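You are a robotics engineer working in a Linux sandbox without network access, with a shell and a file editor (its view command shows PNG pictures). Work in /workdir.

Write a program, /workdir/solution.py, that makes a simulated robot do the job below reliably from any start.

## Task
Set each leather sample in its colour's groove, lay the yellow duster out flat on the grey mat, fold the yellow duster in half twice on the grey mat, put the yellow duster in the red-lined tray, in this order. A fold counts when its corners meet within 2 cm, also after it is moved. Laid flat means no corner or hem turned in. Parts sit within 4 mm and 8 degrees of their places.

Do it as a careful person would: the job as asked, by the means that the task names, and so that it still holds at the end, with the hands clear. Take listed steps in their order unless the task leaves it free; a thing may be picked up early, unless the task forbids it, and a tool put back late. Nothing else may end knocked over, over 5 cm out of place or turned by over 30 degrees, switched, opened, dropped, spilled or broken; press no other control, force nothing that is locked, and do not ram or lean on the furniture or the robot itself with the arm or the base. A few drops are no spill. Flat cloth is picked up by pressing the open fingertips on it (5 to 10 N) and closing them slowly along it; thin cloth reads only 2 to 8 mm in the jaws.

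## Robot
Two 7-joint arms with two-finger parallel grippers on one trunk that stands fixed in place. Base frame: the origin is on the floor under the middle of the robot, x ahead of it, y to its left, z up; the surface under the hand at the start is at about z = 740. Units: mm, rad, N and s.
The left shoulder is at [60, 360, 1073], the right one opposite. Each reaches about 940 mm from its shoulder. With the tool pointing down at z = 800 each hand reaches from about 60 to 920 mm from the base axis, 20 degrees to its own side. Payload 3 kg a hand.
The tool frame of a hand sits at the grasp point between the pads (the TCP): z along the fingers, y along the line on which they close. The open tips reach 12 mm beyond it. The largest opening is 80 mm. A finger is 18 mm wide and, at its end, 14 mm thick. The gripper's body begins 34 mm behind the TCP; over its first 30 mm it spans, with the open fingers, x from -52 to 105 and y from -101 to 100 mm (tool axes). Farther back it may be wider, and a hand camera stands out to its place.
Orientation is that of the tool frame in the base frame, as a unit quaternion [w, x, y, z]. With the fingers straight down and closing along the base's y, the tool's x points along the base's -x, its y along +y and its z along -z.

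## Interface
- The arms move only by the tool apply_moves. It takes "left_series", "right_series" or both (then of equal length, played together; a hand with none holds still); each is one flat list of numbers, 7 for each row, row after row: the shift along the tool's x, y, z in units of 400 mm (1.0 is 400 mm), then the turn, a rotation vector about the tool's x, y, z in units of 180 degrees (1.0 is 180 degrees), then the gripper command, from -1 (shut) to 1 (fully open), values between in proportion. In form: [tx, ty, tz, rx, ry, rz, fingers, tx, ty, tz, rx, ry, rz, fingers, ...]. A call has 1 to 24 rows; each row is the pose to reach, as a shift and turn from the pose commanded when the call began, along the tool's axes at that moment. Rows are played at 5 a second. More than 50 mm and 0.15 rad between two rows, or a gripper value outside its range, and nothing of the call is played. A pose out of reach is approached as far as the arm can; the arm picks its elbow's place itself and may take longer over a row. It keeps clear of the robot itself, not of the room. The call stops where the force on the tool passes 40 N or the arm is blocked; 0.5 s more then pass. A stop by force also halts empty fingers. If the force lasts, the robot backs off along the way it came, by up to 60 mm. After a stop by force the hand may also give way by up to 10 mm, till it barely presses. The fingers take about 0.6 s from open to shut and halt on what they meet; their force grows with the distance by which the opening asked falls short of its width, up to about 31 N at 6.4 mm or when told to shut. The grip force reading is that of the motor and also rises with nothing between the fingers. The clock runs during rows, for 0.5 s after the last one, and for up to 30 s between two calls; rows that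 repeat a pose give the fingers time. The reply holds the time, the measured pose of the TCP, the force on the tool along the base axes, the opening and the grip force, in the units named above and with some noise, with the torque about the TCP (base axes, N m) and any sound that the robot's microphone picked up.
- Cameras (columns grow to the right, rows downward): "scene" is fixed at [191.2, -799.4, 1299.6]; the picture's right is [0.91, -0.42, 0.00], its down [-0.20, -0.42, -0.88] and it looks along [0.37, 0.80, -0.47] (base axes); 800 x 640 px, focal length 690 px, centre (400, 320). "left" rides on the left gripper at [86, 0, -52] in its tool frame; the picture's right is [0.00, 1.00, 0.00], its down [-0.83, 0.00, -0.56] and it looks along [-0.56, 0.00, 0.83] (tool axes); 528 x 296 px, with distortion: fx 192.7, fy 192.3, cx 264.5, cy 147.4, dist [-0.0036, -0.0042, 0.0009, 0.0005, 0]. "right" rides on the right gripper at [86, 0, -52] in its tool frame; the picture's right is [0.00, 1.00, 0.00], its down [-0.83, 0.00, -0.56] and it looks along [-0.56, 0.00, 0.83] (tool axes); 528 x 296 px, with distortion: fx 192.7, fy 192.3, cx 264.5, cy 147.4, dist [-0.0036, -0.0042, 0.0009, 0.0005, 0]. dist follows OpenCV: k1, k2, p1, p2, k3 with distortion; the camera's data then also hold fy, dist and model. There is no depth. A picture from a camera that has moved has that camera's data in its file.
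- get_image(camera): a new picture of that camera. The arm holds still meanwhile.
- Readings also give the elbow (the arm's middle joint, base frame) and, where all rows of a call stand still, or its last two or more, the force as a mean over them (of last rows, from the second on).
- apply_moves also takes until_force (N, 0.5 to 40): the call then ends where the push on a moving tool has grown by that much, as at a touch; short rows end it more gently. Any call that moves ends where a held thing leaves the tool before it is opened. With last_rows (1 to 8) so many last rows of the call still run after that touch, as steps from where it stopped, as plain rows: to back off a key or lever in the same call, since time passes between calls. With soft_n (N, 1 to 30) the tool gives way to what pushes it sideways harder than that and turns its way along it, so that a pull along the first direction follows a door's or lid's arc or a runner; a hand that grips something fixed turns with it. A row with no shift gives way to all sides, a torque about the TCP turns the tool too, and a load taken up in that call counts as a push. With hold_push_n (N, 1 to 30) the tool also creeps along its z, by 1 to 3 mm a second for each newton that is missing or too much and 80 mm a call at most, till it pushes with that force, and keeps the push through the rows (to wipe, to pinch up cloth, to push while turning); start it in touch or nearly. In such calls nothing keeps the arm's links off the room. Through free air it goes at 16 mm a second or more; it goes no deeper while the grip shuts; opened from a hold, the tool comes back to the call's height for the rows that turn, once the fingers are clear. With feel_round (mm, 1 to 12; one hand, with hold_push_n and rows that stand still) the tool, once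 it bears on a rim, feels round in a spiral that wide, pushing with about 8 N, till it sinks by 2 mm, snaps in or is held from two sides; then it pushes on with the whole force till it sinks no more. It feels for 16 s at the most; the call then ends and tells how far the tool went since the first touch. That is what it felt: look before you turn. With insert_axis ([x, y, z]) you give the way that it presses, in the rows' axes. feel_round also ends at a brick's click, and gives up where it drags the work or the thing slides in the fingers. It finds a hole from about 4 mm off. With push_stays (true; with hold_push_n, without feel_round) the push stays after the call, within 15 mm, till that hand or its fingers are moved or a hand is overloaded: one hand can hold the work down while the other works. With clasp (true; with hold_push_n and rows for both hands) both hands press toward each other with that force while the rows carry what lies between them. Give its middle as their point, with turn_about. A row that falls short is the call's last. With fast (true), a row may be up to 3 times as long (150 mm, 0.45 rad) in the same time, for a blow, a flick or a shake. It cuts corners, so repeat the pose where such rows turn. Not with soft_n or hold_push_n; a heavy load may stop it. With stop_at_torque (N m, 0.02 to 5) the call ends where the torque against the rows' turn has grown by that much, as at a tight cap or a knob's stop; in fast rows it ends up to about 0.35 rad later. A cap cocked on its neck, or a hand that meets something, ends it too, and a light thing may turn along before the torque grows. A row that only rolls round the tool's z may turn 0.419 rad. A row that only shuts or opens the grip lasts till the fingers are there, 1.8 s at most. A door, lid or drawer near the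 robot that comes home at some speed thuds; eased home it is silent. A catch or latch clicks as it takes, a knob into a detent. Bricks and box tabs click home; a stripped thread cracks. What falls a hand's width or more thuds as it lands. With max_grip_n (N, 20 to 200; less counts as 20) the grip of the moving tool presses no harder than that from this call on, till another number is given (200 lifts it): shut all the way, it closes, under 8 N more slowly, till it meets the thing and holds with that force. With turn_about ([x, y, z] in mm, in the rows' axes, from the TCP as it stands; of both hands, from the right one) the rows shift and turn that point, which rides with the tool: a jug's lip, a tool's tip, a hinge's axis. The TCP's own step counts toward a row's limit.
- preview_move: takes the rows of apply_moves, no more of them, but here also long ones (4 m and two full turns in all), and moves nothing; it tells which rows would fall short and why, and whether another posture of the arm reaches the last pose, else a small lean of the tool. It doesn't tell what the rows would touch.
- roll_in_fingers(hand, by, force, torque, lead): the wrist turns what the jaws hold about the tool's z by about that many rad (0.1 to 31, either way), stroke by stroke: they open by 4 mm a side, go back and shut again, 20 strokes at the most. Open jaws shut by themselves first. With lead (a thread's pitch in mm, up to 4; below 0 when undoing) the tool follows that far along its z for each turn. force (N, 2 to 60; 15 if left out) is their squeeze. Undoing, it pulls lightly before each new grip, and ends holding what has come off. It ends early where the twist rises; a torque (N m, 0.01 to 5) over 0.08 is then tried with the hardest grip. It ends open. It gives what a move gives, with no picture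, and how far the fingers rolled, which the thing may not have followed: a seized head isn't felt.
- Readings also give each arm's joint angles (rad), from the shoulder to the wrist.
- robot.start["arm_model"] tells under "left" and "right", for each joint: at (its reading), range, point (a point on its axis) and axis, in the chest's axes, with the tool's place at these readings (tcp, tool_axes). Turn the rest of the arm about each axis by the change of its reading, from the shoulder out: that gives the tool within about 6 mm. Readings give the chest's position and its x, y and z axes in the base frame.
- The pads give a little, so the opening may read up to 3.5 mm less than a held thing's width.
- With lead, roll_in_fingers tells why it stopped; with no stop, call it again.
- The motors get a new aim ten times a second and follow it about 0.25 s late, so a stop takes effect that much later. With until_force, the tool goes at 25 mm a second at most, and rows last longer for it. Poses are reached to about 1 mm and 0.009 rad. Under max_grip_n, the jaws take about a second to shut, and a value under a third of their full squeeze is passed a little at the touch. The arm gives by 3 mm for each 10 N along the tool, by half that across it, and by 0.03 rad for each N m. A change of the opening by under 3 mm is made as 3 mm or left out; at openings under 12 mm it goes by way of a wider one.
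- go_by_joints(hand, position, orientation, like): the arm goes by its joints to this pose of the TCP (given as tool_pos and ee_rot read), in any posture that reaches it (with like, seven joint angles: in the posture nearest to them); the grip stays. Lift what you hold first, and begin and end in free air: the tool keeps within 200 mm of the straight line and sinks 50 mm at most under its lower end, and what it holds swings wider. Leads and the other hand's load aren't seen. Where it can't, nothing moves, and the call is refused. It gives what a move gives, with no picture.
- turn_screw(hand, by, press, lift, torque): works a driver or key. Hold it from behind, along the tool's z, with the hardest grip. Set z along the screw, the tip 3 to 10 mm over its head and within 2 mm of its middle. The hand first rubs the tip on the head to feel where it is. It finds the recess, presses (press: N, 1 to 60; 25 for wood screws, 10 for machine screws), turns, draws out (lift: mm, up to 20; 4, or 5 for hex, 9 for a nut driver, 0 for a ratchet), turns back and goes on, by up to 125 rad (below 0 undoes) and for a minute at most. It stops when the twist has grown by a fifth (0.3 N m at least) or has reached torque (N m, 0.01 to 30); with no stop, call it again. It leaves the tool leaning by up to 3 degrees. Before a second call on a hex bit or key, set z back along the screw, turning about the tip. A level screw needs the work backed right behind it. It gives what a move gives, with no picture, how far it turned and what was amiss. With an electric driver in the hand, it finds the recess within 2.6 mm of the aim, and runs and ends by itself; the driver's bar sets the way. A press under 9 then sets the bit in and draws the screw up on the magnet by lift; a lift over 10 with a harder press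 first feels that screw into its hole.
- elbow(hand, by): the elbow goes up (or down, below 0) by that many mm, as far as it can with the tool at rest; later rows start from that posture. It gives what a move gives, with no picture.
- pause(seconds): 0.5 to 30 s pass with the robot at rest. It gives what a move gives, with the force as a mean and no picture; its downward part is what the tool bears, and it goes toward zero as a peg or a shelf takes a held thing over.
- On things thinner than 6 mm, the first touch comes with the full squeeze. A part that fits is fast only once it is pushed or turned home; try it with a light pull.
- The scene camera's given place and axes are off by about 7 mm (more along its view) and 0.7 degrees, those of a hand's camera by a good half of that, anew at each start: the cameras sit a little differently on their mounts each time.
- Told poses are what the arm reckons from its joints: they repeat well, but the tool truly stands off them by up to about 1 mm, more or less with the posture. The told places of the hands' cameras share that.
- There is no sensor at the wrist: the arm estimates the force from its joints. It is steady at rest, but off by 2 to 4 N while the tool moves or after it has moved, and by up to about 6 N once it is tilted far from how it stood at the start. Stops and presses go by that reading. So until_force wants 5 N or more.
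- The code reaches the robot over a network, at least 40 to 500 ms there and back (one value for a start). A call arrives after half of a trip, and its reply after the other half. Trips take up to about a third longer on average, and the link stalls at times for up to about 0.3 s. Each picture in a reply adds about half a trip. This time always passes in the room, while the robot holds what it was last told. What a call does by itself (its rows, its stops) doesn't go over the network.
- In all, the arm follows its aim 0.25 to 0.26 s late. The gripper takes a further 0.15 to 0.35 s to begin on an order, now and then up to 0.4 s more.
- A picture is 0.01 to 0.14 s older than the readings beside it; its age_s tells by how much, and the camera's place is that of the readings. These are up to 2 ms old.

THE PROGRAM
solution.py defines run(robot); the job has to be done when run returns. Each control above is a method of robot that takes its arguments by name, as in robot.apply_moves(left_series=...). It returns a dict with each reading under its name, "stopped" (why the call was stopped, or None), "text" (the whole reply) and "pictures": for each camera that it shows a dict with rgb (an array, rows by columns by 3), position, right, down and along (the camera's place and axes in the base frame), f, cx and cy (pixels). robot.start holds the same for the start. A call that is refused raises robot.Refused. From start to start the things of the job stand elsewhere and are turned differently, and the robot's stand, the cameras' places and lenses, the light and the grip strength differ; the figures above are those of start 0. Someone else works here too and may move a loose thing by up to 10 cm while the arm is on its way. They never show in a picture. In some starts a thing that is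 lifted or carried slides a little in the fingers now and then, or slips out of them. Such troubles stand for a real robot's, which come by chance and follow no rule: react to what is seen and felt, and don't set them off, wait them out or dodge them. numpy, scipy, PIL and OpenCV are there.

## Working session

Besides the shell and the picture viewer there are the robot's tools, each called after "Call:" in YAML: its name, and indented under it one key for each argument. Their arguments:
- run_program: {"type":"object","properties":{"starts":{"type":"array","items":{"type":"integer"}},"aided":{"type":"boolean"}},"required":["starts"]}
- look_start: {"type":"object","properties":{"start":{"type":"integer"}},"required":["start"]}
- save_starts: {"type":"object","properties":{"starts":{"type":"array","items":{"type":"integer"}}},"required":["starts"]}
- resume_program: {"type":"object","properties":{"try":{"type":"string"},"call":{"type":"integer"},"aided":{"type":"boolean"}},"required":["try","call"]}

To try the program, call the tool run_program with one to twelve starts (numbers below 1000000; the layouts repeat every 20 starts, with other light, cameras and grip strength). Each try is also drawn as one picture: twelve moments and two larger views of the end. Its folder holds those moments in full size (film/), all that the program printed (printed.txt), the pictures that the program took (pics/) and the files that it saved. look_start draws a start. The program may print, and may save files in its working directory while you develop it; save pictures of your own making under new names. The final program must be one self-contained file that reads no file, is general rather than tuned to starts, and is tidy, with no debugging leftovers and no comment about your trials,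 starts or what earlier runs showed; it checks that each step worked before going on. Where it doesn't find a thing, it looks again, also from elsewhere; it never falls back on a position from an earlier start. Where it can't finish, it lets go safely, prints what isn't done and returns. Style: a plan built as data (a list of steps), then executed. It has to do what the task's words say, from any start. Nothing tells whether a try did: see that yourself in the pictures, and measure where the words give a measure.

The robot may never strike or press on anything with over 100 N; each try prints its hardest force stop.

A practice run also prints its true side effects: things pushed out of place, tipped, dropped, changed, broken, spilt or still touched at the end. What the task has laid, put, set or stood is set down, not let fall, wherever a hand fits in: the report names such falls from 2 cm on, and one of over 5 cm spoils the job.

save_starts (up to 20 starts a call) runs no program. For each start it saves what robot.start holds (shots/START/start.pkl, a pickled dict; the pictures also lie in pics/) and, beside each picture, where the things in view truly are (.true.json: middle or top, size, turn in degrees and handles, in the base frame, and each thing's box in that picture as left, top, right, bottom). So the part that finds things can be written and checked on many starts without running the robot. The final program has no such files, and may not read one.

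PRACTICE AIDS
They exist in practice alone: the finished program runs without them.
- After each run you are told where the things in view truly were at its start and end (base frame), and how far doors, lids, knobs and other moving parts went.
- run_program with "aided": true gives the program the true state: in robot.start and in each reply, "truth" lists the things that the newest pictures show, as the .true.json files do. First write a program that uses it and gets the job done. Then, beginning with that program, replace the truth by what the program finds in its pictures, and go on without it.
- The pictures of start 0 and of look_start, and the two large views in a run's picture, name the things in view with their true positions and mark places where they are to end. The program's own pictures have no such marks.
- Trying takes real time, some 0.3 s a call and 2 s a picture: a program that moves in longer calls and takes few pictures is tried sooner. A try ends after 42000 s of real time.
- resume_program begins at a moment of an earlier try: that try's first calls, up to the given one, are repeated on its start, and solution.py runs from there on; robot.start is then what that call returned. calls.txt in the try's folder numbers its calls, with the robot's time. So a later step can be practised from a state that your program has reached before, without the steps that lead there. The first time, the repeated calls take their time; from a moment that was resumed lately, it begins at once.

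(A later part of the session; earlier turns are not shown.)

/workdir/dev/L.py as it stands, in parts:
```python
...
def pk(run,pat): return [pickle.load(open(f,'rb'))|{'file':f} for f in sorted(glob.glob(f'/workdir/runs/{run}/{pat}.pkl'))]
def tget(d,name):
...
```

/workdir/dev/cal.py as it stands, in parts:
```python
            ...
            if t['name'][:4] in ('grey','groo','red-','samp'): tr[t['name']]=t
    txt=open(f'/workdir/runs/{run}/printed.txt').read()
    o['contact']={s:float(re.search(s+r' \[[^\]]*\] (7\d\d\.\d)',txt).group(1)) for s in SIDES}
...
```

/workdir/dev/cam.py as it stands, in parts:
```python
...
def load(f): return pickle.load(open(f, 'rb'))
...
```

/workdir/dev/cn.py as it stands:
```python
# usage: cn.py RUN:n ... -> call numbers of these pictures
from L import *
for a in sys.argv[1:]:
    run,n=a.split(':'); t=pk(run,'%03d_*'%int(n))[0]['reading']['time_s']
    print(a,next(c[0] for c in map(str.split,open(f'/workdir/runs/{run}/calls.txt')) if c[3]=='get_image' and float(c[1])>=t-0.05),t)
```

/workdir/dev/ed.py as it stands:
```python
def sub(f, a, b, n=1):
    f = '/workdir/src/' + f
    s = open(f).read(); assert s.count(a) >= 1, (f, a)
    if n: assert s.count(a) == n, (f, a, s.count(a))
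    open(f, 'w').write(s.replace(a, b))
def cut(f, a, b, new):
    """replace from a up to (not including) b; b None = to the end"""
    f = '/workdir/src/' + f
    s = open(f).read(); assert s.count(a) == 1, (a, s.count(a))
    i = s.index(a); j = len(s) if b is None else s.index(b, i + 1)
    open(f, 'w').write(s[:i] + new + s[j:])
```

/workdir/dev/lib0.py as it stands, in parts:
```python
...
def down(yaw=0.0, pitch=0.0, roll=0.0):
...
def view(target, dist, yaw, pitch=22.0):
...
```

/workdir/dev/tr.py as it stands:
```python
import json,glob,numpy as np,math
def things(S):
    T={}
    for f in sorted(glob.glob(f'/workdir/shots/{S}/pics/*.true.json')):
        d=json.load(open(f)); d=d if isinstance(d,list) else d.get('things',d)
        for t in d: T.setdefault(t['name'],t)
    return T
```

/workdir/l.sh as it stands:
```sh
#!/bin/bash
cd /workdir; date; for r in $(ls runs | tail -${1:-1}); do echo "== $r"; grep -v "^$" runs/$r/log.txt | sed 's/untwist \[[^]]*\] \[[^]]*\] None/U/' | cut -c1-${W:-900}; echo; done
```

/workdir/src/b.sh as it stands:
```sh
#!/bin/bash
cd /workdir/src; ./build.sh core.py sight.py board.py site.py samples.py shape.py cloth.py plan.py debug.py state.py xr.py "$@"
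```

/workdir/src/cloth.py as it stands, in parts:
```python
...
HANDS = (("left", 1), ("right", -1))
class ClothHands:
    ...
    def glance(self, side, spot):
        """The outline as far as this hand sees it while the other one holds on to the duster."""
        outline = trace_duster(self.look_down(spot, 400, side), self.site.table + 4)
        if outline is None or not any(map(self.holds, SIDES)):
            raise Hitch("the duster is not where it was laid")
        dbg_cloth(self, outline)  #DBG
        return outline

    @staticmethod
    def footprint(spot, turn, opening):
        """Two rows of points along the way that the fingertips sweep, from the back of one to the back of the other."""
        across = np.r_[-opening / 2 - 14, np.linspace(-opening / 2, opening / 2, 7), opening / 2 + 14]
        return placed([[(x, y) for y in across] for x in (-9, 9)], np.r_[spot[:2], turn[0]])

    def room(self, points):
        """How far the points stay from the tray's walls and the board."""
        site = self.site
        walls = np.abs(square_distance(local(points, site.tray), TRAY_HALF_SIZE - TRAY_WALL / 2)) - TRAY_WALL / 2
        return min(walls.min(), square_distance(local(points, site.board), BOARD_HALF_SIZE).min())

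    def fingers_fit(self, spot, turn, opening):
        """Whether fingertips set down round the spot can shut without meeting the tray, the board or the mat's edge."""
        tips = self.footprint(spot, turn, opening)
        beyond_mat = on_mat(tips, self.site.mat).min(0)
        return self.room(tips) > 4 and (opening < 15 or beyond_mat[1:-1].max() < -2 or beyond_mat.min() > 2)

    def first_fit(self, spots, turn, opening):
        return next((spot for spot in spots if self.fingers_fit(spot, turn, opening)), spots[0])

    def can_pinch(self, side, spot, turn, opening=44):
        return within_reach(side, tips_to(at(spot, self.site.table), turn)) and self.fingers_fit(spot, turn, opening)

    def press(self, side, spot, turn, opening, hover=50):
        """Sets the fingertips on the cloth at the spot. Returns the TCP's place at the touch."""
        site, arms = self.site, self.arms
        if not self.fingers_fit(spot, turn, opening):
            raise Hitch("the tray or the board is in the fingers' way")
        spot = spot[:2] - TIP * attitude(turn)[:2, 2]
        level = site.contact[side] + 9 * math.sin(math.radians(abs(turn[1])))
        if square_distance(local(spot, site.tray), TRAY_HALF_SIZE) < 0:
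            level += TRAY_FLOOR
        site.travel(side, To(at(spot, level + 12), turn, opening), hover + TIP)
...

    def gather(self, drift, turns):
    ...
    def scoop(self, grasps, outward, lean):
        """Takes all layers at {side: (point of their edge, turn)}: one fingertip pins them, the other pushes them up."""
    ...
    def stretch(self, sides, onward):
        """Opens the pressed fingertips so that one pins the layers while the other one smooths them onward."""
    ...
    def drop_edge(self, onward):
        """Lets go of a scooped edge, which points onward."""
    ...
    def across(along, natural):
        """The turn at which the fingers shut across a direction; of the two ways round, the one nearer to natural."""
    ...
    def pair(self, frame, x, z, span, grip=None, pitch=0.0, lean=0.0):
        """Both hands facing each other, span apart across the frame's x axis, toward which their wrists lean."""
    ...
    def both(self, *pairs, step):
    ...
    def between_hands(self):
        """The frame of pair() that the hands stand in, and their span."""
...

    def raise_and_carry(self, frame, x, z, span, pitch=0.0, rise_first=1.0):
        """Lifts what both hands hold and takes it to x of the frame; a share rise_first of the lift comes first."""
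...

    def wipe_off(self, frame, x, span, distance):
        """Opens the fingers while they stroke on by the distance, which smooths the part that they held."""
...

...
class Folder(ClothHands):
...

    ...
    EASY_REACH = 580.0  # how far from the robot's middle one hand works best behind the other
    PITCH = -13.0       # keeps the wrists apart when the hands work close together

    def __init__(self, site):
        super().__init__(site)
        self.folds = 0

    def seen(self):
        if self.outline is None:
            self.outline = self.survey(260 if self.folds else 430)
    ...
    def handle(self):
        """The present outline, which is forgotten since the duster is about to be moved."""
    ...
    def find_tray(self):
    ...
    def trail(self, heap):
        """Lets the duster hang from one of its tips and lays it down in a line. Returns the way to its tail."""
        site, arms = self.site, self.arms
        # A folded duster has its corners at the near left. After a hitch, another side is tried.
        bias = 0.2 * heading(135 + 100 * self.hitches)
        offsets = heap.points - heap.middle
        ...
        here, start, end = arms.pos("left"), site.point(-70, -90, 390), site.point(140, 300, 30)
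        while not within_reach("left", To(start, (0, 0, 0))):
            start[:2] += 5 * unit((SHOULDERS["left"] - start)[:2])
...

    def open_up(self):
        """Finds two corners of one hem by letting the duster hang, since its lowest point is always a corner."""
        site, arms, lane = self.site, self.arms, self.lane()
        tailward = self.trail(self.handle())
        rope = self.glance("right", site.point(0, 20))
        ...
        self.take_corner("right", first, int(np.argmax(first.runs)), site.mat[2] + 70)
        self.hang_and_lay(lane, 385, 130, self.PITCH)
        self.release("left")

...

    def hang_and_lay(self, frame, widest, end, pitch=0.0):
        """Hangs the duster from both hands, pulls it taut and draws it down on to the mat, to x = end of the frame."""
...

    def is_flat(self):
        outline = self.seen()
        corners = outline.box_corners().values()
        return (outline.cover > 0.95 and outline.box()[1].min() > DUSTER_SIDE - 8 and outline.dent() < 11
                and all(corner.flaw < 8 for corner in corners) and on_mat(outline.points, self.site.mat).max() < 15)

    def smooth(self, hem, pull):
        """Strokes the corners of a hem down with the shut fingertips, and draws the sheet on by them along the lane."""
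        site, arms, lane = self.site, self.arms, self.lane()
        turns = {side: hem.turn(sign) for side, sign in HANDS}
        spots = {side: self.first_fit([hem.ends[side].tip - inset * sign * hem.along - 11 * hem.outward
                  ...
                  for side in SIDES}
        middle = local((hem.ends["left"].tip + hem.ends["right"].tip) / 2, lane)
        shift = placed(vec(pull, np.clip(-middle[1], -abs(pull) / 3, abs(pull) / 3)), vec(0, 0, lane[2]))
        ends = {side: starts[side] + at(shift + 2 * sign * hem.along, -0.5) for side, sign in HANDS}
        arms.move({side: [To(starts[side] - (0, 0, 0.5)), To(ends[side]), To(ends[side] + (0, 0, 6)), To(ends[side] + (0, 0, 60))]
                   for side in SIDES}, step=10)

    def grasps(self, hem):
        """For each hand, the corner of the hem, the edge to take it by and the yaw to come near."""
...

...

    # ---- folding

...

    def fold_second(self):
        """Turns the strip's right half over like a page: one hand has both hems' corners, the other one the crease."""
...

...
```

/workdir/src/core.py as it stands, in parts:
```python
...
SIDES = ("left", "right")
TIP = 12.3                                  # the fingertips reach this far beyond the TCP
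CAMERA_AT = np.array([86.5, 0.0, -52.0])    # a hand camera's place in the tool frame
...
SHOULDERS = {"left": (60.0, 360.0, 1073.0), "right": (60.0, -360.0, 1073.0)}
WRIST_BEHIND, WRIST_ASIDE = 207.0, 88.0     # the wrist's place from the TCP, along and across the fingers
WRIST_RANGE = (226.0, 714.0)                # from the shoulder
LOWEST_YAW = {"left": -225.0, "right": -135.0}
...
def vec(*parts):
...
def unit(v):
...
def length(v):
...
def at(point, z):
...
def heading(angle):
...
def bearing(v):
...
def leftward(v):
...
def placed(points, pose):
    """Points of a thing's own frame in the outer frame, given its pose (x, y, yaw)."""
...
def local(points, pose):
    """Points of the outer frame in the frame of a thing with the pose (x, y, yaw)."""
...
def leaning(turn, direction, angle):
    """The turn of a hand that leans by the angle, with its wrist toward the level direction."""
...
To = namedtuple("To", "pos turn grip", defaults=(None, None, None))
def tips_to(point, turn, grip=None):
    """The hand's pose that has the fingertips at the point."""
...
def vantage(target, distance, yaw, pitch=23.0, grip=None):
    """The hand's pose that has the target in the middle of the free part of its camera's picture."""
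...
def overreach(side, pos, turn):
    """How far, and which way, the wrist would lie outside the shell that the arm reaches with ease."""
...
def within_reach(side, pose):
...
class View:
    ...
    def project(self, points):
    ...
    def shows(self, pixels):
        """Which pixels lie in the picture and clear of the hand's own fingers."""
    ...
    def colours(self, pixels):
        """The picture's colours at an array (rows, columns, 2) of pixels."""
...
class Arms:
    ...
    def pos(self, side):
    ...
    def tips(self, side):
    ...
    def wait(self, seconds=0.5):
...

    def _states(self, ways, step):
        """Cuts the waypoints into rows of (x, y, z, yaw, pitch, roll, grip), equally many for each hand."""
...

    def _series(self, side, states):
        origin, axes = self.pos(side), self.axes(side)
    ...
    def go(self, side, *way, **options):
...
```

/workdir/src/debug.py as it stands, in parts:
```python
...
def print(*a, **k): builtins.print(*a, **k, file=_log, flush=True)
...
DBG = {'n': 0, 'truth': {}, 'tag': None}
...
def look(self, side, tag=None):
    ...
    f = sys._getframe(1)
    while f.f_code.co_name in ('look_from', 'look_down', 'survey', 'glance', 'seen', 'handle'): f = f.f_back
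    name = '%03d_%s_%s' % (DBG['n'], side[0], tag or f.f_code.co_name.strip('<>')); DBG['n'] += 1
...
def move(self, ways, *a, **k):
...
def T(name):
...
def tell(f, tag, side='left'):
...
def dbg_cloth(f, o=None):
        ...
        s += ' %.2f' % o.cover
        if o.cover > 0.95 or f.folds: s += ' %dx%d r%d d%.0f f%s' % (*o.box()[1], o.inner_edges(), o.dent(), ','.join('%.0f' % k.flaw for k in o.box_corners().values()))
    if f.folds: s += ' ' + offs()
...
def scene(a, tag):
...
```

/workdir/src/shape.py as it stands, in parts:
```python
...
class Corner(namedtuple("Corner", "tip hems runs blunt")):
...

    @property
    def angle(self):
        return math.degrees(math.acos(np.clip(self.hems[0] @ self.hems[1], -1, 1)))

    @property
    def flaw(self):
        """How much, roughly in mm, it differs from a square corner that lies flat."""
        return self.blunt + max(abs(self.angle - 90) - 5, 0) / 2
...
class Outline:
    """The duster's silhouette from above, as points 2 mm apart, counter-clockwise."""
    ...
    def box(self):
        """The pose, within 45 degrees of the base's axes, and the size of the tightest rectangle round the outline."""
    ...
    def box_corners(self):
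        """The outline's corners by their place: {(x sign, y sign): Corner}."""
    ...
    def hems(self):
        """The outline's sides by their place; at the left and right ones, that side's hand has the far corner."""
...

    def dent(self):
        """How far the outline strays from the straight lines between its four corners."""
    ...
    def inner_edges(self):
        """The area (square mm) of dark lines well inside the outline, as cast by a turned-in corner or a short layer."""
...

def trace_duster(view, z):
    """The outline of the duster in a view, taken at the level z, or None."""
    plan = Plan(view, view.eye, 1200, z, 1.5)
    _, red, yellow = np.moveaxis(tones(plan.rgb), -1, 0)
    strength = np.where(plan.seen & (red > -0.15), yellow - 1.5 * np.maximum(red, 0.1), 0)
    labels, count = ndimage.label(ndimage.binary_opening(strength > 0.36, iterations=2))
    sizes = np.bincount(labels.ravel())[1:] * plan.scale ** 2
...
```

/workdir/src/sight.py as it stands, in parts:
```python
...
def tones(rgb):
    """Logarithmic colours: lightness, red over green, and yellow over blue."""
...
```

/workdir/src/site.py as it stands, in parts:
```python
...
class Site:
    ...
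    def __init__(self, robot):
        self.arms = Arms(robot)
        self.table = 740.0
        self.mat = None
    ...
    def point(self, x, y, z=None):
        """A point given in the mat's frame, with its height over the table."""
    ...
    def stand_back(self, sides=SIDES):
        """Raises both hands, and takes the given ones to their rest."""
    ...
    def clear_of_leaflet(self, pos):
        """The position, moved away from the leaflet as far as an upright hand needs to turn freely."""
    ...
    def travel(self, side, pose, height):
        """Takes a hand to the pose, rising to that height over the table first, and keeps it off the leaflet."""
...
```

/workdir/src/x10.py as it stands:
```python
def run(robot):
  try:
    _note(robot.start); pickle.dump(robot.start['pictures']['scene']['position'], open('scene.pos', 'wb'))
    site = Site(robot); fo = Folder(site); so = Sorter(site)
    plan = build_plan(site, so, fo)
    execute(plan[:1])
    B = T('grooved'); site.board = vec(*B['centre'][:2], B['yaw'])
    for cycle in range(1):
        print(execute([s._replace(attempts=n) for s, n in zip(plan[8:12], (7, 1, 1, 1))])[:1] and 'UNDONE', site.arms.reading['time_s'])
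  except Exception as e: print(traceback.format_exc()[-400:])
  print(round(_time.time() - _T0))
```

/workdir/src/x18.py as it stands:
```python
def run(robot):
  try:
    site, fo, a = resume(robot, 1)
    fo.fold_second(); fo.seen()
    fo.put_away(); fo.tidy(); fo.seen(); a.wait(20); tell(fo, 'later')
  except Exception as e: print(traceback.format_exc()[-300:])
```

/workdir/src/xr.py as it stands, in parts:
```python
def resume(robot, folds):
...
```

View /workdir/v/t.png

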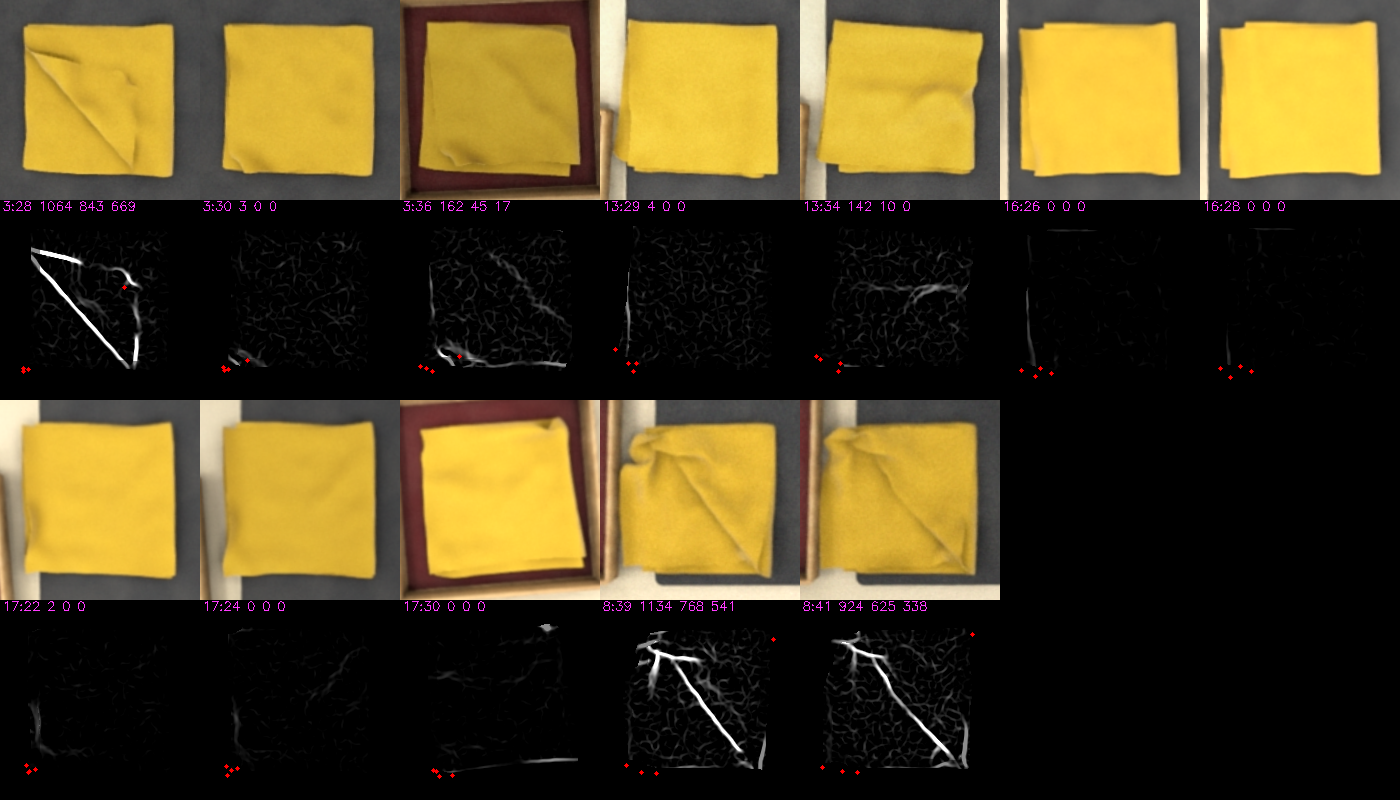

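```bash
cd /workdir/dev && cat > t34.py <<'EOF'
from L import *
for run in sorted(os.listdir('/workdir/runs')):
    if run[:3] < sys.argv[1]: continue
    fs=sorted(glob.glob(f'/workdir/runs/{run}/*.pkl'))
    for a,b in zip(fs,fs[1:]):
        if 'is_flat' in a and 'lies_folded' in b:
            c0=np.array(tget(pickle.load(open(a,'rb')),'yellow')['own_corners']); t=tget(pickle.load(open(b,'rb')),'yellow'); c1=np.array(t['own_corners'])
            o=[int(np.argmax(c0[:, :2] @ d)) for d in ((1, 1), (-1, 1), (-1, -1), (1, -1))]
            B2,T2,T1,B1=c0[o][:,:2]; side=bearing(B2-T2+B1-T1); hem=bearing(B2-B1+T2-T1)-90
            b2,t2,t1,b1=c1[o]
            print(run,'side %.1f hem %.1f shear %.1f'%(side,hem,side-hem),'mid',c0.mean(0)[:2].round(),c1.mean(0)[:2].round(),'T2',t2-b2,'T1',t1-b1)
EOF
python3 t34.py 070; python3 -c "
from L import *
print(tget(pk('099_start16','026*')[0],'yellow'))"
```

```text
092_start12 side -2.7 hem -2.0 shear -0.6 mid [443. 112.] [407. 118.] T2 [-2.  6.  3.] T1 [-3.  6.  5.]
092_start15 side -3.2 hem -2.5 shear -0.7 mid [539. -76.] [505. -69.] T2 [-1.  5.  0.] T1 [-2.  6.  0.]
092_start4 side -0.2 hem 0.7 shear -0.9 mid [ 501. -110.] [ 472. -113.] T2 [ 7.  1. 14.] T1 [-3.  5.  2.]
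092_start5 side -0.8 hem -0.2 shear -0.6 mid [540.  46.] [509.  49.] T2 [ 2. -1.  8.] T1 [-1.  2.  0.]
092_start5 side -0.2 hem 0.1 shear -0.3 mid [540.  52.] [508.  52.] T2 [ 4. -3.  1.] T1 [ 0. -2.  6.]
092_start6 side 2.6 hem 2.1 shear 0.5 mid [437. -46.] [405. -52.] T2 [-3. -6.  0.] T1 [ 0. -2.  2.]
092_start6 side 3.0 hem 1.5 shear 1.6 mid [446. -60.] [410. -50.] T2 [ 0. -9.  7.] T1 [-3. -7.  3.]
092_start8 side -1.6 hem -0.4 shear -1.2 mid [586.  63.] [556.  68.] T2 [2. 4. 2.] T1 [-2.  7.  6.]
092_start8 side -1.0 hem -1.2 shear 0.2 mid [587.  59.] [564.  76.] T2 [13.  9.  8.] T1 [ 9. 15. -1.]
099_start13 side -0.8 hem 2.1 shear -2.9 mid [450.   0.] [408.  -2.] T2 [-1.  8.  0.] T1 [-1.  9.  1.]
099_start16 side 2.8 hem 0.0 shear 2.8 mid [565. -38.] [452. -32.] T2 [ -1. -10.   8.] T1 [ 2. -7.  1.]
099_start17 side 1.7 hem 4.6 shear -2.9 mid [556.  65.] [492.  65.] T2 [-2.  7.  0.] T1 [ 0. 10.  3.]
099_start3 side 0.4 hem -1.7 shear 2.1 mid [551.   7.] [453.   8.] T2 [  3. -10.  14.] T1 [ 1. -4.  1.]
099_start8 side -0.4 hem -2.7 shear 2.3 mid [601.  62.] [443.  62.] T2 [  2. -18.  10.] T1 [ 15. -14.   0.]
{'name': 'yellow duster', 'centre': [517.0, 57.0, 746.0], 'corners': [[450.0, 140.0, 745.0], [448.0, -16.0, 757.0], [594.0, -16.0, 742.0], [589.0, 136.0, 755.0]], 'top_z': 757.0, 'own_corners': [[450.0, 140.0, 745.0], [444.0, 126.0, 747.0], [452.0, 121.0, 743.0], [447.0, 110.0, 745.0]], 'lies_open': 0.28}
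```

```bash
cd /workdir/dev && cat > t35.py <<'EOF'
from L import *
for run in sorted(os.listdir('/workdir/runs')):
    if run[:3] < sys.argv[1]: continue
    fs=sorted(glob.glob(f'/workdir/runs/{run}/*.pkl')); fr=None; o=None
    for f in fs:
        d=pickle.load(open(f,'rb')); t=tget(d,'yellow')
        if not t: continue
        c=np.array(t['own_corners']); k=np.array(t['corners']); tag=f.split('/')[-1][6:-4]
        if t['lies_open']>0.9: o=[int(np.argmax(c[:, :2] @ q)) for q in ((1, 1), (-1, 1), (-1, -1), (1, -1))]; fr=None
        if o and tag=='lies_folded' and t['lies_open']>0.4 and fr is None:
            B2,T2,T1,B1=c[o]; fr=np.r_[(B2+T2)[:2]/2,bearing(B2+T2-B1-T1)-90]; print(run,'strip',local(c[o],fr)[:,1].round(),np.sort(local(k,fr)[:,1]).round()); continue
        if fr is not None and tag in('turned','open','tidy','st','lies_folded'):
            print('    %-12s'%tag,local(c[o],fr)[:,1].round(),'z',c[o][:,2]-742,'box',np.sort(local(k,fr)[:,1]).round(),'hands',[round(local(d['reading'][s+'_tool_pos'],fr)[1]) for s in SIDES] if tag=='turned' else '')
        if tag=='find_tray': fr=None; o=None
EOF
python3 t35.py 070
```

```text
092_start12 strip [  -3.    3. -294. -300.] [-300. -295.   -3.    3.]
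    turned       [ -3.  -3. -38. -39.] z [ 1.  8. 24.  8.] box [-148. -147.   -3.   -2.] hands [-44, -38]
    open         [ -3.  -1.  -4. -15.] z [ 1.  4. 10. 27.] box [-149. -147.   -2.   -1.] hands 
    lies_folded  [-3. -1.  0. -1.] z [ 1.  3.  4. 18.] box [-149. -145.   -2.   -1.] hands 
092_start15 strip [  -2.    2. -295. -300.] [-300. -294.   -2.    2.]
    turned       [ -4.  -5. -42. -91.] z [1. 1. 9. 7.] box [-152. -149.   -5.   -3.] hands [-42, -45]
    open         [ -4.  -3. -15. -61.] z [ 1.  1. 15. 41.] box [-152. -150.   -3.   -3.] hands 
    lies_folded  [ -4.  -3.  -4. -23.] z [1. 1. 9. 7.] box [-152. -149.   -3.   -3.] hands 
092_start4 strip [  -0.    0. -293. -298.] [-298. -293.   -2.   -2.]
    turned       [ -1.  -4. -37. -36.] z [ 1. 15. 17. 11.] box [-134. -133.   -2.   -0.] hands [-35, -39]
    open         [ -1.   1.  -1. -10.] z [ 1.  5. 17. 22.] box [-134. -134.    1.    9.] hands 
    lies_folded  [-1.  2. 11. 10.] z [ 1.  2.  8. 17.] box [-134. -134.   15.   17.] hands 
092_start5 strip [   0.   -0. -294. -295.] [-295. -293.   -0.    0.]
    turned       [   0.   -5.  -38. -108.] z [ 1.  9. 12.  6.] box [-148. -146.   -0.    0.] hands [-41, -35]
    open         [   0.   -5.  -14. -104.] z [ 1.  9. 22.  7.] box [-147. -146.   -0.    0.] hands 
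    lies_folded  [   0.   -4.   -3. -100.] z [ 1.  6. 16.  8.] box [-147. -146.   -0.    0.] hands 
092_start5 strip [   1.   -1. -297. -295.] [-297. -290.   -1.    1.]
    turned       [   0.   -3.  -42. -128.] z [ 1.  2. 11. 15.] box [-147. -145.    0.    0.] hands [-43, -42]
    open         [   0.   -1.   -4. -123.] z [ 1.  2. 10. 13.] box [-145. -144.    0.    0.] hands 
    lies_folded  [   0.   -2.    6. -109.] z [ 1.  2.  6. 11.] box [-145. -143.   -2.    0.] hands 
092_start6 strip [   3.   -3. -298. -296.] [-298. -292.   -2.    3.]
    turned       [   1.   -5.  -41. -134.] z [ 4.  3. 36. 13.] box [-146. -144.   -1.    1.] hands [-41, -42]
    open         [   1.   -5.    3. -117.] z [1. 1. 5. 6.] box [-148. -144.   -1.    1.] hands 
    lies_folded  [  2.  -4.   5. -78.] z [1. 1. 4. 3.] box [-145. -140.    0.    2.] hands 
092_start6 strip [   4.   -4. -296. -289.] [-296. -294.   -5.    4.]
    turned       [   3.   -7.  -46. -102.] z [ 4.  8. 19. 13.] box [-151. -145.   -4.    3.] hands [-41, -48]
    open         [  3.  -5.  -4. -93.] z [ 2.  8. 11. 13.] box [-150. -145.   -4.    3.] hands 
    lies_folded  [  3.  -3.   4. -84.] z [ 2.  6.  7. 13.] box [-149. -144.   -4.    3.] hands 
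092_start8 strip [  -2.    2. -293. -300.] [-300. -296.   -3.    2.]
092_start8 strip [  -5.    5. -282. -298.] [-298. -294.   -7.   -5.]
099_start13 strip [  -4.    4. -292. -301.] [-301. -293.   -5.    4.]
    open         [ -3.   1.  -7. -26.] z [ 1.  1. 19. 32.] box [-145. -140.   -5.    1.] hands 
    tidy         [-3.  0. 18.  5.] z [ 1.  1. 11.  9.] box [-140. -138.    2.   11.] hands 
    st           [-3.  0. 20. 10.] z [ 1.  1. 10.  6.] box [-138. -130.    4.   10.] hands 
    lies_folded  [-3.  0. 20. 10.] z [ 1.  1. 10.  6.] box [-138. -130.    4.   10.] hands 
099_start16 strip [   5.   -5. -300. -293.] [-300. -294.   -3.    5.]
    open         [ 5. -6. 22.  4.] z [1. 4. 6. 8.] box [-133. -132.   16.   22.] hands 
    tidy         [ 5. -6. 24. 10.] z [1. 3. 3. 5.] box [-133. -132.   19.   24.] hands 
    st           [ 5. -6. 25. 15.] z [1. 3. 1. 5.] box [-133. -131.   20.   25.] hands 
    lies_folded  [ 5. -6. 25. 15.] z [1. 3. 1. 5.] box [-133. -131.   20.   25.] hands 
099_start17 strip [  -4.    4. -289. -299.] [-299. -294.   -4.    4.]
    open         [-3.  3. -7. -5.] z [ 0.  1. 18. 24.] box [-138. -136.   -4.    3.] hands 
    tidy         [-3.  3.  5.  4.] z [ 0.  1. 12. 13.] box [-137. -136.    4.    7.] hands 
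    st           [-3.  3.  7.  7.] z [ 0.  1.  9. 12.] box [-136. -135.    7.    7.] hands 
    lies_folded  [-3.  3.  7.  7.] z [ 0.  1.  9. 12.] box [-136. -135.    7.    7.] hands 
099_start3 strip [   5.   -5. -297. -293.] [-297. -289.    1.    5.]
    open         [   4.   -2.   -1. -107.] z [ 1.  5.  9. 13.] box [-144. -144.    1.    4.] hands 
    tidy         [  4.  -1.   4. -97.] z [ 1.  5.  6. 13.] box [-143. -142.    1.    4.] hands 
    st           [  4.  -1.   5. -18.] z [1. 5. 6. 5.] box [-144. -142.    1.    4.] hands 
    lies_folded  [  4.   0.   5. -19.] z [1. 5. 6. 5.] box [-144. -142.    1.    4.] hands 
099_start8 strip [   9.   -9. -300. -286.] [-287. -286.   -0.    9.]
    open         [   9.   -7.  -39. -131.] z [1. 3. 8. 3.] box [-130. -116.    1.    9.] hands 
    tidy         [   9.   -6.   24. -128.] z [ 1.  4. 10.  6.] box [-130. -117.    1.   24.] hands 
    st           [   9.   -6.   29. -126.] z [1. 4. 8. 5.] box [-130. -118.   21.   29.] hands 
    lies_folded  [   9.   -6.   29. -126.] z [1. 4. 8. 5.] box [-130. -118.   21.   29.] hands 
```

```bash
cd /workdir/dev && sed -i 's#printed.txt#log.txt#' cal.py && python3 cal.py 099_start16 099_start17 099_start13 099_start3 && python3 cn.py 099_start16:23 099_start16:24 099_start17:22 099_start13:27 099_start17:19; cd ../src; cat > x22.py <<'EOF'
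def info(fo, tag, side='left'):
    a = fo.arms; a.look(side, tag); scene(a, tag); t = T('yellow'); c = np.array(t['own_corners'])[DBG['order']]
    print(tag, 'y', c[:, 1], 'z', c[:, 2] - 742, 'box', np.sort(np.array(t['corners'])[:, 1]), 'top', t['top_z'] - 742, 'tips', [(a.tips(s) - (0, 0, 742)).round()[1:] for s in SIDES])
def run(robot):
  try:
    site, self, arms = resume(robot, 1); outline = self.handle()
    corners, yaw = outline.box_corners(), outline.box()[0][2]
    ahead, onward = heading(yaw), heading(yaw + 90)
    (near, sign), (far, _) = HANDS if outline.middle[1] < 0 else HANDS[::-1]
    places, turns = {near: -1, far: 1}, {near: (yaw, -16, 0), far: (yaw + sign * 180, -16, 0)}
    starts, ends = ({side: corners[x, y].tip - (19 * x + 1) * ahead for side, x in places.items()} for y in (-1, 1))
    print(starts, ends)
    beside = {side: 70 * places[side] * ahead + 80 * sign * onward for side, sign in HANDS}
    arms.move({side: [To(site.clear_of_leaflet(at(starts[side] + beside[side], site.table + 130)), turns[side], 44),
                      To(at(starts[side] + 30 * x * ahead, site.table + 90)),
                      To(at(starts[side] + 4 * x * ahead + 14 * onward, site.table + 40))] for side, x in places.items()})
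    info(self, 'a')
    self.scoop({side: (starts[side], turns[side]) for side in SIDES}, -onward, 2.2)
    info(self, 'b')
    starts = {side: arms.tips(side) for side in SIDES}
    ends = {side: at(ends[side] - self.DEPTH * onward - 2 * ahead, site.table + 13) for side in SIDES}
    for k in range(15, 181, 30):
        arms.move({side: [tips_to(starts[side] + (ends[side] - starts[side]) * (1 - x) / 2 + (0, 0, 88 * z), turns[side])
                      for x, z in map(heading, (k, k + 15))] for side in SIDES}, step=20)
        info(self, 'k%d' % (k + 15))
    self.drop_edge(onward); info(self, 'open')
  except Exception as e: print(traceback.format_exc()[-300:])
EOF
./b.sh x22.py
```

```text
099_start16 [333.2, -961.9, 1131.6]
099_start17 [216.9, 886.2, 1114.8]
099_start13 [17.3, -1235.4, 1313.8]
099_start3 [303.0, -872.7, 1169.4]
099_start16:23 159 346.2
099_start16:24 178 389.1
099_start17:22 162 388.8
099_start13:27 209 455.7
099_start17:19 117 278.1
built
```

Call:
resume_program:
  try: "099_start16"
  call: 178
  aided: true

```text
start 16: the program ran to its end; ended at 426 s after 41 calls; force stops 0; side effects: none; picture: runs/100_start16/film.png
truly, at the start (base frame, mm): grooved sample board middle [436.0, -349.0, 746.0], turned -99.0 degrees; tan leather sample middle [782.0, -367.0, 745.0], turned -7.0 degrees; black leather sample middle [678.0, -360.0, 745.0], turned -97.0 degrees; red leather sample middle [718.0, -431.0, 745.0], turned -154.0 degrees; teal leather sample middle [615.0, -268.0, 745.0], turned 87.0 degrees; brown studded leather sample middle [595.0, -431.0, 745.0], turned -63.0 degrees; silver glitter leather sample middle [573.0, -329.0, 745.0], turned -112.0 degrees; pink glitter leather sample middle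 [768.0, -253.0, 745.0], turned -67.0 degrees; yellow duster middle [737.0, 269.0, 755.0], its own corners [[837.0, 312.0, 741.0], [833.0, 228.0, 741.0], [636.0, 282.0, 742.0], [750.0, 336.0, 748.0]], 26% lying open; grey mat top [567.0, -40.0, 742.0], turned 90.0 degrees; cloth tray top [476.0, 278.0, 744.0], turned -97.0 degrees; red-lined tray middle [476.0, 278.0, 752.0], turned -97.0 degrees
truly, at the end (base frame, mm): grooved sample board middle [436.0, -349.0, 746.0], turned -99.0 degrees; tan leather sample middle [782.0, -367.0, 745.0], turned -7.0 degrees; black leather sample middle [678.0, -360.0, 745.0], turned -97.0 degrees; red leather sample middle [718.0, -431.0, 745.0], turned -154.0 degrees; teal leather sample middle [615.0, -268.0, 745.0], turned 87.0 degrees; brown studded leather sample middle [595.0, -431.0, 745.0], turned -63.0 degrees; silver glitter leather sample middle [573.0, -329.0, 745.0], turned -112.0 degrees; pink glitter leather sample middle [768.0, -253.0, 745.0], turned -67.0 degrees; yellow duster middle [522.0, 43.0, 747.0], its own corners [[453.0, 110.0, 760.0], [549.0, 15.0, 758.0], [452.0, 121.0, 743.0], [449.0, 110.0, 746.0]], 26% lying open; grey mat top [567.0, -40.0, 742.0], turned 90.0 degrees; cloth tray top [476.0, 278.0, 744.0], turned -97.0 degrees; red-lined tray middle [476.0, 278.0, 752.0], turned -97.0 degrees
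```

```bash
cd /workdir && W=1500 ./l.sh; cd dev; python3 pg.py 100_start16 "" a,b,k30,k60,k90,k120,k150,k180
```

```text
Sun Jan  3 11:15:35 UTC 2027
== 100_start16
[2 0.49 150x303 r0 d6 f2,4,2,2 T2 -1,-10,8 T1 2,-7,1] {'left': array([ 471.02, -180.89]), 'right': array([ 580.63, -177.57])} {'left': array([467.24, 119.35]), 'right': array([578.16, 114.91])}
a y [ 121.  111. -184. -177.] z [1. 9. 2. 1.] box [-184. -177.  114.  121.] top 10.0 tips [array([-167.,   26.]), array([-164.,   27.])]
z3.2 z3.0 w1.8 w3.0 b y [ 121.  110. -146. -152.] z [1. 9. 8. 9.] box [-151. -143.  114.  121.] top 24.0 tips [array([-146.,   12.]), array([-142.,   10.])]
k30 y [ 121.  109. -130. -162.] z [ 1.  9. 51. 13.] box [-162. -129.  114.  121.] top 67.0 tips [array([-130.,   54.]), array([-128.,   54.])]
k60 y [ 121.  109.  -89. -120.] z [ 1.  9. 85. 14.] box [-94. -87. 114. 121.] top 100.0 tips [array([-89.,  88.]), array([-87.,  87.])]
k90 y [121. 109. -31. -72.] z [ 1.  9. 96. 26.] box [-57. -52. 114. 121.] top 112.0 tips [array([-31.,  99.]), array([-32.,  99.])]
k120 y [121. 110.  26. -30.] z [ 1.  9. 85. 33.] box [-41. -32. 114. 121.] top 100.0 tips [array([26., 89.]), array([24., 87.])]
k150 y [121. 110.  68.   0.] z [ 1.  9. 51. 21.] box [-29. -27. 114. 121.] top 67.0 tips [array([68., 54.]), array([65., 55.])]
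k180 y [121. 109.  83.  12.] z [ 1.  8.  9. 23.] box [-26. -24. 114. 121.] top 26.0 tips [array([84., 12.]), array([80., 14.])]
open y [121. 110. 110.  15.] z [ 1.  4. 18. 16.] box [-26. -26. 114. 121.] top 28.0 tips [array([97., 43.]), array([92., 43.])]
```

View /workdir/v/t.png

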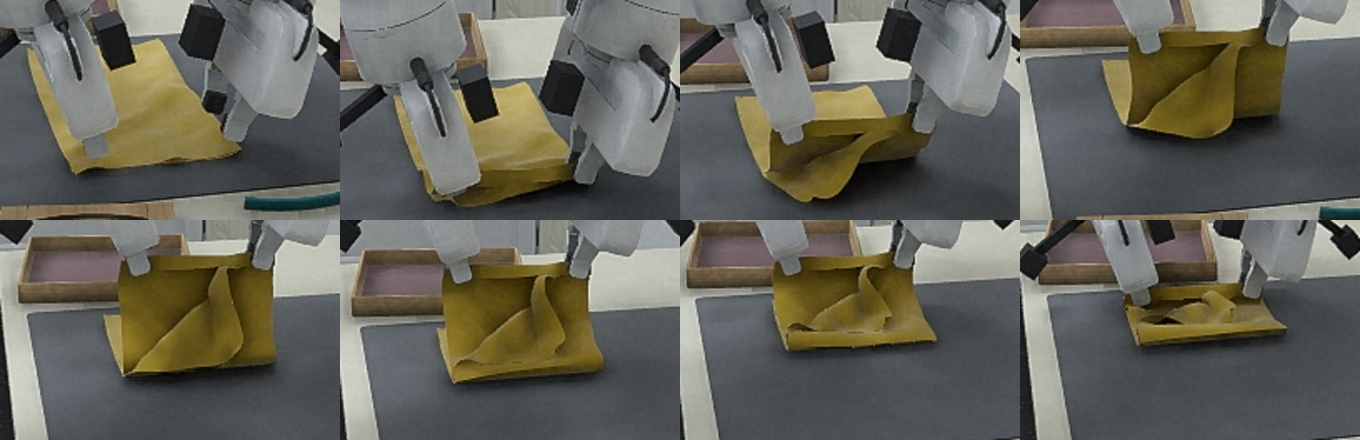

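```bash
cd /workdir/src && PYTHONPATH=../dev python3 - <<'EOF'
from ed import *
cut('core.py', '    def _states(', '    def _series(', '''    @staticmethod
    def _leg(now, aims, step):
        """The rows from one waypoint to the next: kept within reach, and shorter where a hand is low over the table."""
        paths, effort = {side: np.linspace(now[side], aims[side], 31) for side in aims}, np.full(30, 1e-6)
        for side, path in paths.items():
            path[1:, :3] -= [overreach(side, state[:3], state[3:6]) for state in path[1:]]
            change = np.diff(path, axis=0)
            steps = np.where(path[1:, 2] < USUAL_TABLE + 40, min(step, 15), step)
            effort = np.max([effort, np.linalg.norm(change[:, :3], axis=1) / steps,
                             np.linalg.norm(change[:, 3:6], axis=1) / 7.5], axis=0)
        spent = np.r_[0, np.cumsum(effort)]
        marks = np.linspace(0, spent[-1], math.ceil(spent[-1]) + 1)[1:]
        return {side: np.stack([np.interp(marks, spent, column) for column in path.T], -1) for side, path in paths.items()}

    def _states(self, ways, step):
        """Cuts the waypoints into rows of (x, y, z, yaw, pitch, roll, grip), equally many for each hand."""
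        now = {side: np.r_[self.pos(side), self.turn(side), self.grip[side]] for side in ways}
        states = {side: [] for side in ways}
        for i in range(max(map(len, ways.values()))):
            aims = {side: now[side].copy() for side in ways}
            for side, way in ways.items():
                for part, value in zip((slice(0, 3), slice(3, 6), slice(6, 7)), way[min(i, len(way) - 1)]):
                    if value is not None:
                        aims[side][part] = value
            if any(length(aims[side] - now[side]) > 1e-6 for side in ways):
                for side, rows in self._leg(now, aims, step).items():
                    states[side] += list(rows)
                    now[side] = rows[-1]
        return states

''')
sub('core.py', '(226.0, 714.0)', '(226.0, 710.0)')
sub('core.py', 'TIP = 12.3 ', 'USUAL_TABLE = 740.0\nTIP = 12.3 ')
sub('site.py', 'self.table = 740.0', 'self.table = USUAL_TABLE')

sub('shape.py', '''    def dent(self):''', '''    def skew(self):
        """How far the far hem lies to the left of where it would in a rectangle."""
        far, near = (self.hems()[place] for place in ("far", "near"))
        return (far.middle - near.middle) @ unit(far.along + near.along)

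    def dent(self):''')
sub('shape.py', '''    @property
    def flaw(self):
        """How much, roughly in mm, it differs from a whole hem''', '''    @property
    def middle(self):
        return (self.ends["left"].tip + self.ends["right"].tip) / 2

    @property
    def flaw(self):
        """How much, roughly in mm, it differs from a whole hem''')
sub('shape.py', '''def trace_duster(view, z):''', '''def is_yellow(rgb):
    _, red, yellow = np.moveaxis(tones(rgb), -1, 0)
    return (red > -0.15) & (yellow - 1.5 * np.maximum(red, 0.1) > 0.36)


def hanging_length(view, top):
    """How far the duster hangs down from the point, as seen from the side; what is above the picture counts as cloth."""
    drops, sideways = np.arange(150, 400, 2), at(leftward(unit((top - view.eye)[:2])), 0)
    pixels = view.project(top + np.arange(-80, 81, 2)[:, None] * sideways - drops[:, None, None] * vec(0, 0, 1))
    return drops[(view.shows(pixels) & is_yellow(view.colours(pixels))).sum(1) > 1].max(initial=200)


def trace_duster(view, z):''')
sub('shape.py', '''    _, red, yellow = np.moveaxis(tones(plan.rgb), -1, 0)
    strength = np.where(plan.seen & (red > -0.15), yellow - 1.5 * np.maximum(red, 0.1), 0)
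''', '''    yellow = plan.seen & is_yellow(plan.rgb)
''')
sub('shape.py', 'strength > 0.36', 'yellow', 2)

sub('cloth.py', '''Returns the way to its tail."""''', '''Returns the way to its tail, and its length."""''')
sub('cloth.py', '''        # A folded duster has its corners at the near left. After a hitch, another side is tried.
        bias = 0.2 * heading(135 + 100 * self.hitches)''', '''        # A folded duster opens best from where its corners meet. After a hitch, another side is tried.
        bias = 0.2 * heading(bearing(self.meeting) + 100 * self.hitches)''')
cut('cloth.py', '''        while not within_reach("left", To(start, (0, 0, 0))):''', '''    def open_up(''', '''        start -= overreach("left", start, (-30, 0, 0))
        arms.go("left", To(at(here + 0.2 * (start - here), site.table + 200)),
                To(at(here + 0.5 * (start - here), start[2]), (-30, 0, 0)), To(start), step=30)
        arms.go("right", To(at(start - (0, 230, 0), site.table + 175), (90, -28, 0), 44))
        drop = hanging_length(arms.look("right"), arms.tips("left"))
        print('hang', drop, end=' ')  #DBG
        arms.go("left", To(at((start + end) / 2, site.table + 230)), To(at(end + 0.08 * (start - end), end[2] + 15)), To(end),
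                step=30)
        self.spot = site.point(60, 130)
        return unit((start - end)[:2]), drop

''')
sub('cloth.py', 'tailward = self.trail(', 'tailward, drop = self.trail(')
sub('cloth.py', 'self.hang_and_lay(lane, 385, 130, self.PITCH)', 'self.hang_and_lay(lane, max(drop - 35, self.between_hands()[1]), 130, self.PITCH)')
sub('cloth.py', '''        self.folds = 0

    def seen''', '''        self.folds = 0
        self.meeting = (-1, 1)  # the place, as in Outline.box_corners, where the folded duster's own corners meet

    def seen''')
sub('cloth.py', '''    def smooth(self, hem, pull):
        """Strokes the corners of a hem down with the shut fingertips, and draws the sheet on by them along the lane."""
        site, arms, lane = self.site, self.arms, self.lane()
''', '''    def smooth(self, hem, shifts):
        """Strokes the corners of a hem down with the shut fingertips, and draws them on by {side: shift}."""
        site, arms = self.site, self.arms
''')
cut('cloth.py', '''        middle = local((hem.ends["left"].tip''', '''        arms.move({side: [To(starts[side] - (0, 0, 0.5))''', '''        ends = {side: starts[side] + at(shifts[side] + 2 * sign * hem.along, -0.5) for side, sign in HANDS}
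''')
sub('cloth.py', '''    def grasps(self, hem):''', '''    def draw_straight(self):
        """Draws the sheet toward the robot by its near corners, which turns out its far hem and lines it up with the lane."""
        hem, lane = self.handle().hems()["near"], self.lane()
        room = [min(172 + local(end.tip, self.site.mat)[0], length(end.tip - SHOULDERS[side][:2]) - 285)
                for side, end in hem.ends.items()]
        pull, middle = np.clip(min(room), 2, 45), local(hem.middle, lane)
        faults = {side: vec(local(end.tip, lane)[0] - middle[0], middle[1]) for side, end in hem.ends.items()}
        self.smooth(hem, {side: placed(vec(-pull, 0) - np.clip(faults[side], -pull / 3, pull / 3), vec(0, 0, lane[2]))
                          for side in SIDES})

    def square_up(self):
        """Smooths the far corners, and slides them along their hem till the sheet is square."""
        for _ in range(3):
            outline = self.handle()
            hem = outline.hems()["far"]
            shift = 4 * hem.outward + np.clip(self.SKEW - outline.skew(), -20, 20) * hem.along
            self.smooth(hem, dict.fromkeys(SIDES, shift))
            if abs(self.seen().skew() - self.SKEW) < 4 or not self.lies_flat():
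                return

    def grasps(self, hem):''')
cut('cloth.py', '''            self.handle()
            room = [min(172''', '''    # ---- folding''', '''            self.draw_straight()
            self.square_up()

''')
sub('cloth.py', '''    def is_flat(self):
        outline = self.seen()
''', '''    def is_flat(self):
        return self.lies_flat() and abs(self.seen().skew() - self.SKEW) < 7

    def lies_flat(self):
        outline = self.seen()
''')
sub('cloth.py', '''    PITCH = -13.0 ''', '''    SKEW = -3.0         # lets the lower layer peep out where the second fold takes hold
    PITCH = -13.0 ''')
cut('cloth.py', '''    def raise_and_carry(''', '''    def wipe_off(''', '''    def raise_and_carry(self, frame, x, z, span, pitch=0.0, lean=0.0, rise_first=1.0):
        """Lifts what both hands hold and takes it to x of the frame; a share rise_first of the lift comes first."""
        low = self.arms.pos("left")[2] - self.site.table
        start = np.r_[self.between_hands()[0], low + rise_first * (z - low), 0]
        goal = np.r_[placed(vec(x, 0), frame), frame[2], z, lean]
        count = max(4, math.ceil(abs(goal[2] - start[2]) / 6))
        self.both(*(self.pair(between[:3], 0, between[3], span, None, pitch, between[4])
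                    for between in np.linspace(start, goal, count + 1)), step=24)

''')
cut('cloth.py', '    def fold_second(', None, '''    def take_right_side(self, outline, lean):
        """Scoops up the folded duster's right side at both ends. Returns {side: -1 for the near hand, 1 for the far one}."""
        site, corners, yaw = self.site, outline.box_corners(), outline.box()[0][2]
        ahead, onward = heading(yaw), heading(yaw + 90)
        places = {side: -sign if self.lane()[1] < 0 else sign for side, sign in HANDS}
        grasps, ways = {}, {}
        for side, sign in HANDS:
            x = places[side]
            grasps[side] = edge, turn = corners[x, -1].tip - (19 * x + 1) * ahead, (yaw - sign * 90 * (x + 1), self.CLOSE_PITCH, 0)
            ways[side] = [To(site.clear_of_leaflet(at(edge + 70 * x * ahead + 80 * sign * onward, site.table + 130)), turn, 44),
                          To(at(edge + 30 * x * ahead + 14 * onward, site.table + 90)),
                          To(at(edge + 4 * x * ahead + 14 * onward, site.table + 40))]
        self.arms.move(ways)
        self.scoop(grasps, -onward, lean)
        return places

    def fold_second(self):
        """Turns the strip's right half over like a page: one hand has both hems' corners, the other one the crease."""
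        site, arms, outline = self.site, self.arms, self.handle()
        corners, yaw = outline.box_corners(), outline.box()[0][2]
        ahead, onward = heading(yaw), heading(yaw + 90)
        places = self.take_right_side(outline, 2.2)
        starts = {side: arms.tips(side) for side in SIDES}
        ends = {side: at(corners[x, 1].tip - (19 * x + 3) * ahead - (self.DEPTH + 10) * onward, site.table + 13)
                for side, x in places.items()}
        turns = {side: arms.turn(side) for side in SIDES}
        arms.move({side: [tips_to(starts[side] + (ends[side] - starts[side]) * (1 - x) / 2 + (0, 0, 88 * z), turns[side])
                          for x, z in map(heading, range(15, 181, 15))] for side in SIDES}, step=20)
        self.drop_edge(onward)
        tell(self, 'open')  #DBG
        turns = {side: leaning(turns[side], onward, 1.2) for side in SIDES}
        arms.move({side: [tips_to(ends[side] + at(-28 * onward, 32), turns[side], 14)] for side in SIDES})
        for side in SIDES:
            self.press(side, ends[side][:2] - 28 * onward, turns[side], 14, 14)
        self.stretch(SIDES, onward)
        arms.move({side: [To(arms.pos(side) + at(30 * x * ahead - 80 * onward, 110))] for side, x in places.items()})
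        self.spot, self.folds, self.meeting = outline.middle + 75 * onward, 2, (-1, 1)
        self.tidy()

    def tidy(self):
        """Strokes a flap of the folded duster's top layer back toward where the corners meet, and pats these down."""
        outline = self.handle()
        tip = outline.box_corners()[self.meeting].tip
        inward = unit(outline.middle - tip)
        turn = self.across(leftward(inward), 0)
        for depth in (175, 130, 85, 65) if outline.inner_edges() > 100 else ():
            if self.room(self.footprint(tip + (depth - 32) * inward, turn, 78)) > 4:
                self.press("left", tip + depth * inward, leaning(turn, inward, 1), 14, 38)
                self.stretch(["left"], -inward)
                tell(self, 'st')  #DBG
        if self.fingers_fit(tip + 22 * inward, turn, 0):
            self.press("left", tip + 22 * inward, turn, 0, 38)
            self.arms.wait(3)
        closeups(self, tip, inward)  #DBG

    def put_away(self):
        """Lifts the folded duster by its second crease, which encloses all layers, and lays it in the tray."""
        site, arms, pitch = self.site, self.arms, self.CLOSE_PITCH
        self.outline = None
        self.find_tray()
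        outline = self.handle()
        (_, _, yaw), (_, width) = outline.box()
        places = self.take_right_side(outline, 3.0)
        span, onward = self.between_hands()[1] - 1, heading(yaw + 90)
        arms.move({side: [To(at(arms.pos(side)[:2] + shift * onward, site.table + z)) for shift, z in ((35, 100), (65, 175))]
                   for side in SIDES}, step=22)
        tell(self, 'up')  #DBG
        # Leaning wrists keep the arms off the trunk. The tray's near rim combs the layers straight.
        self.raise_and_carry(site.tray, -86, 175, span, pitch, 25)
        tell(self, 'hang')  #DBG
        last = width / 2 - self.DEPTH + 2
        self.both(*(self.pair(site.tray, x, z, span, None, pitch, lean) for x, z, lean in (
            (-84, 130, 25), (-60, 90, 22), (last - 30, 50, 12), (last, 26, 0))), step=14)
        self.drop_edge(heading(site.tray[2]))
        self.both(self.pair(site.tray, last + 40, 150, span + 160), step=40)
        self.spot, self.meeting = site.tray[:2], (-1, -places["left"])
        closeups(self, placed(75 * vec(*self.meeting), site.tray), -unit(self.meeting))  #DBG
''')
sub('debug.py', "' %dx%d r%d d%.0f f%s' % (*o.box()[1], o.inner_edges(), o.dent(), ", "' %dx%d %s d%.0f f%s' % (*o.box()[1], 'r%d' % o.inner_edges() if f.folds else 'k%.0f' % o.skew(), o.dent(), ")
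sub('debug.py', "o.cover > 0.95 or", "o.cover > 0.94 or")
sub('debug.py', "('look_from', ", "('lies_flat', 'look_from', ")
open('debug.py', 'a').write('''def closeups(f, tip, inward):
    f.site.stand_back(['right'])
    f.site.travel('left', vantage(at(tip + 15 * inward, 746), 150, 0, 23, 44), 60); f.arms.look('left', 'close')
    f.site.travel('left', vantage(at(tip + 15 * inward, 746), 150, 0, 23, 44)._replace(pos=at(tip + 5 * inward, 800), turn=(bearing(inward), 0, 0)), 60); f.arms.look('left', 'oblique')
''')
EOF
sed -i 's/(7, 1, 1, 1)/(9, 2, 2, 1)/' x10.py; ./b.sh x18.py; sed -i 's/fo.put_away(); fo.tidy(); fo.seen(); a.wait(20); tell(fo, .later.)/fo.put_away(); fo.seen()/' x18.py; ./b.sh x18.py
```

```text
built
built
```

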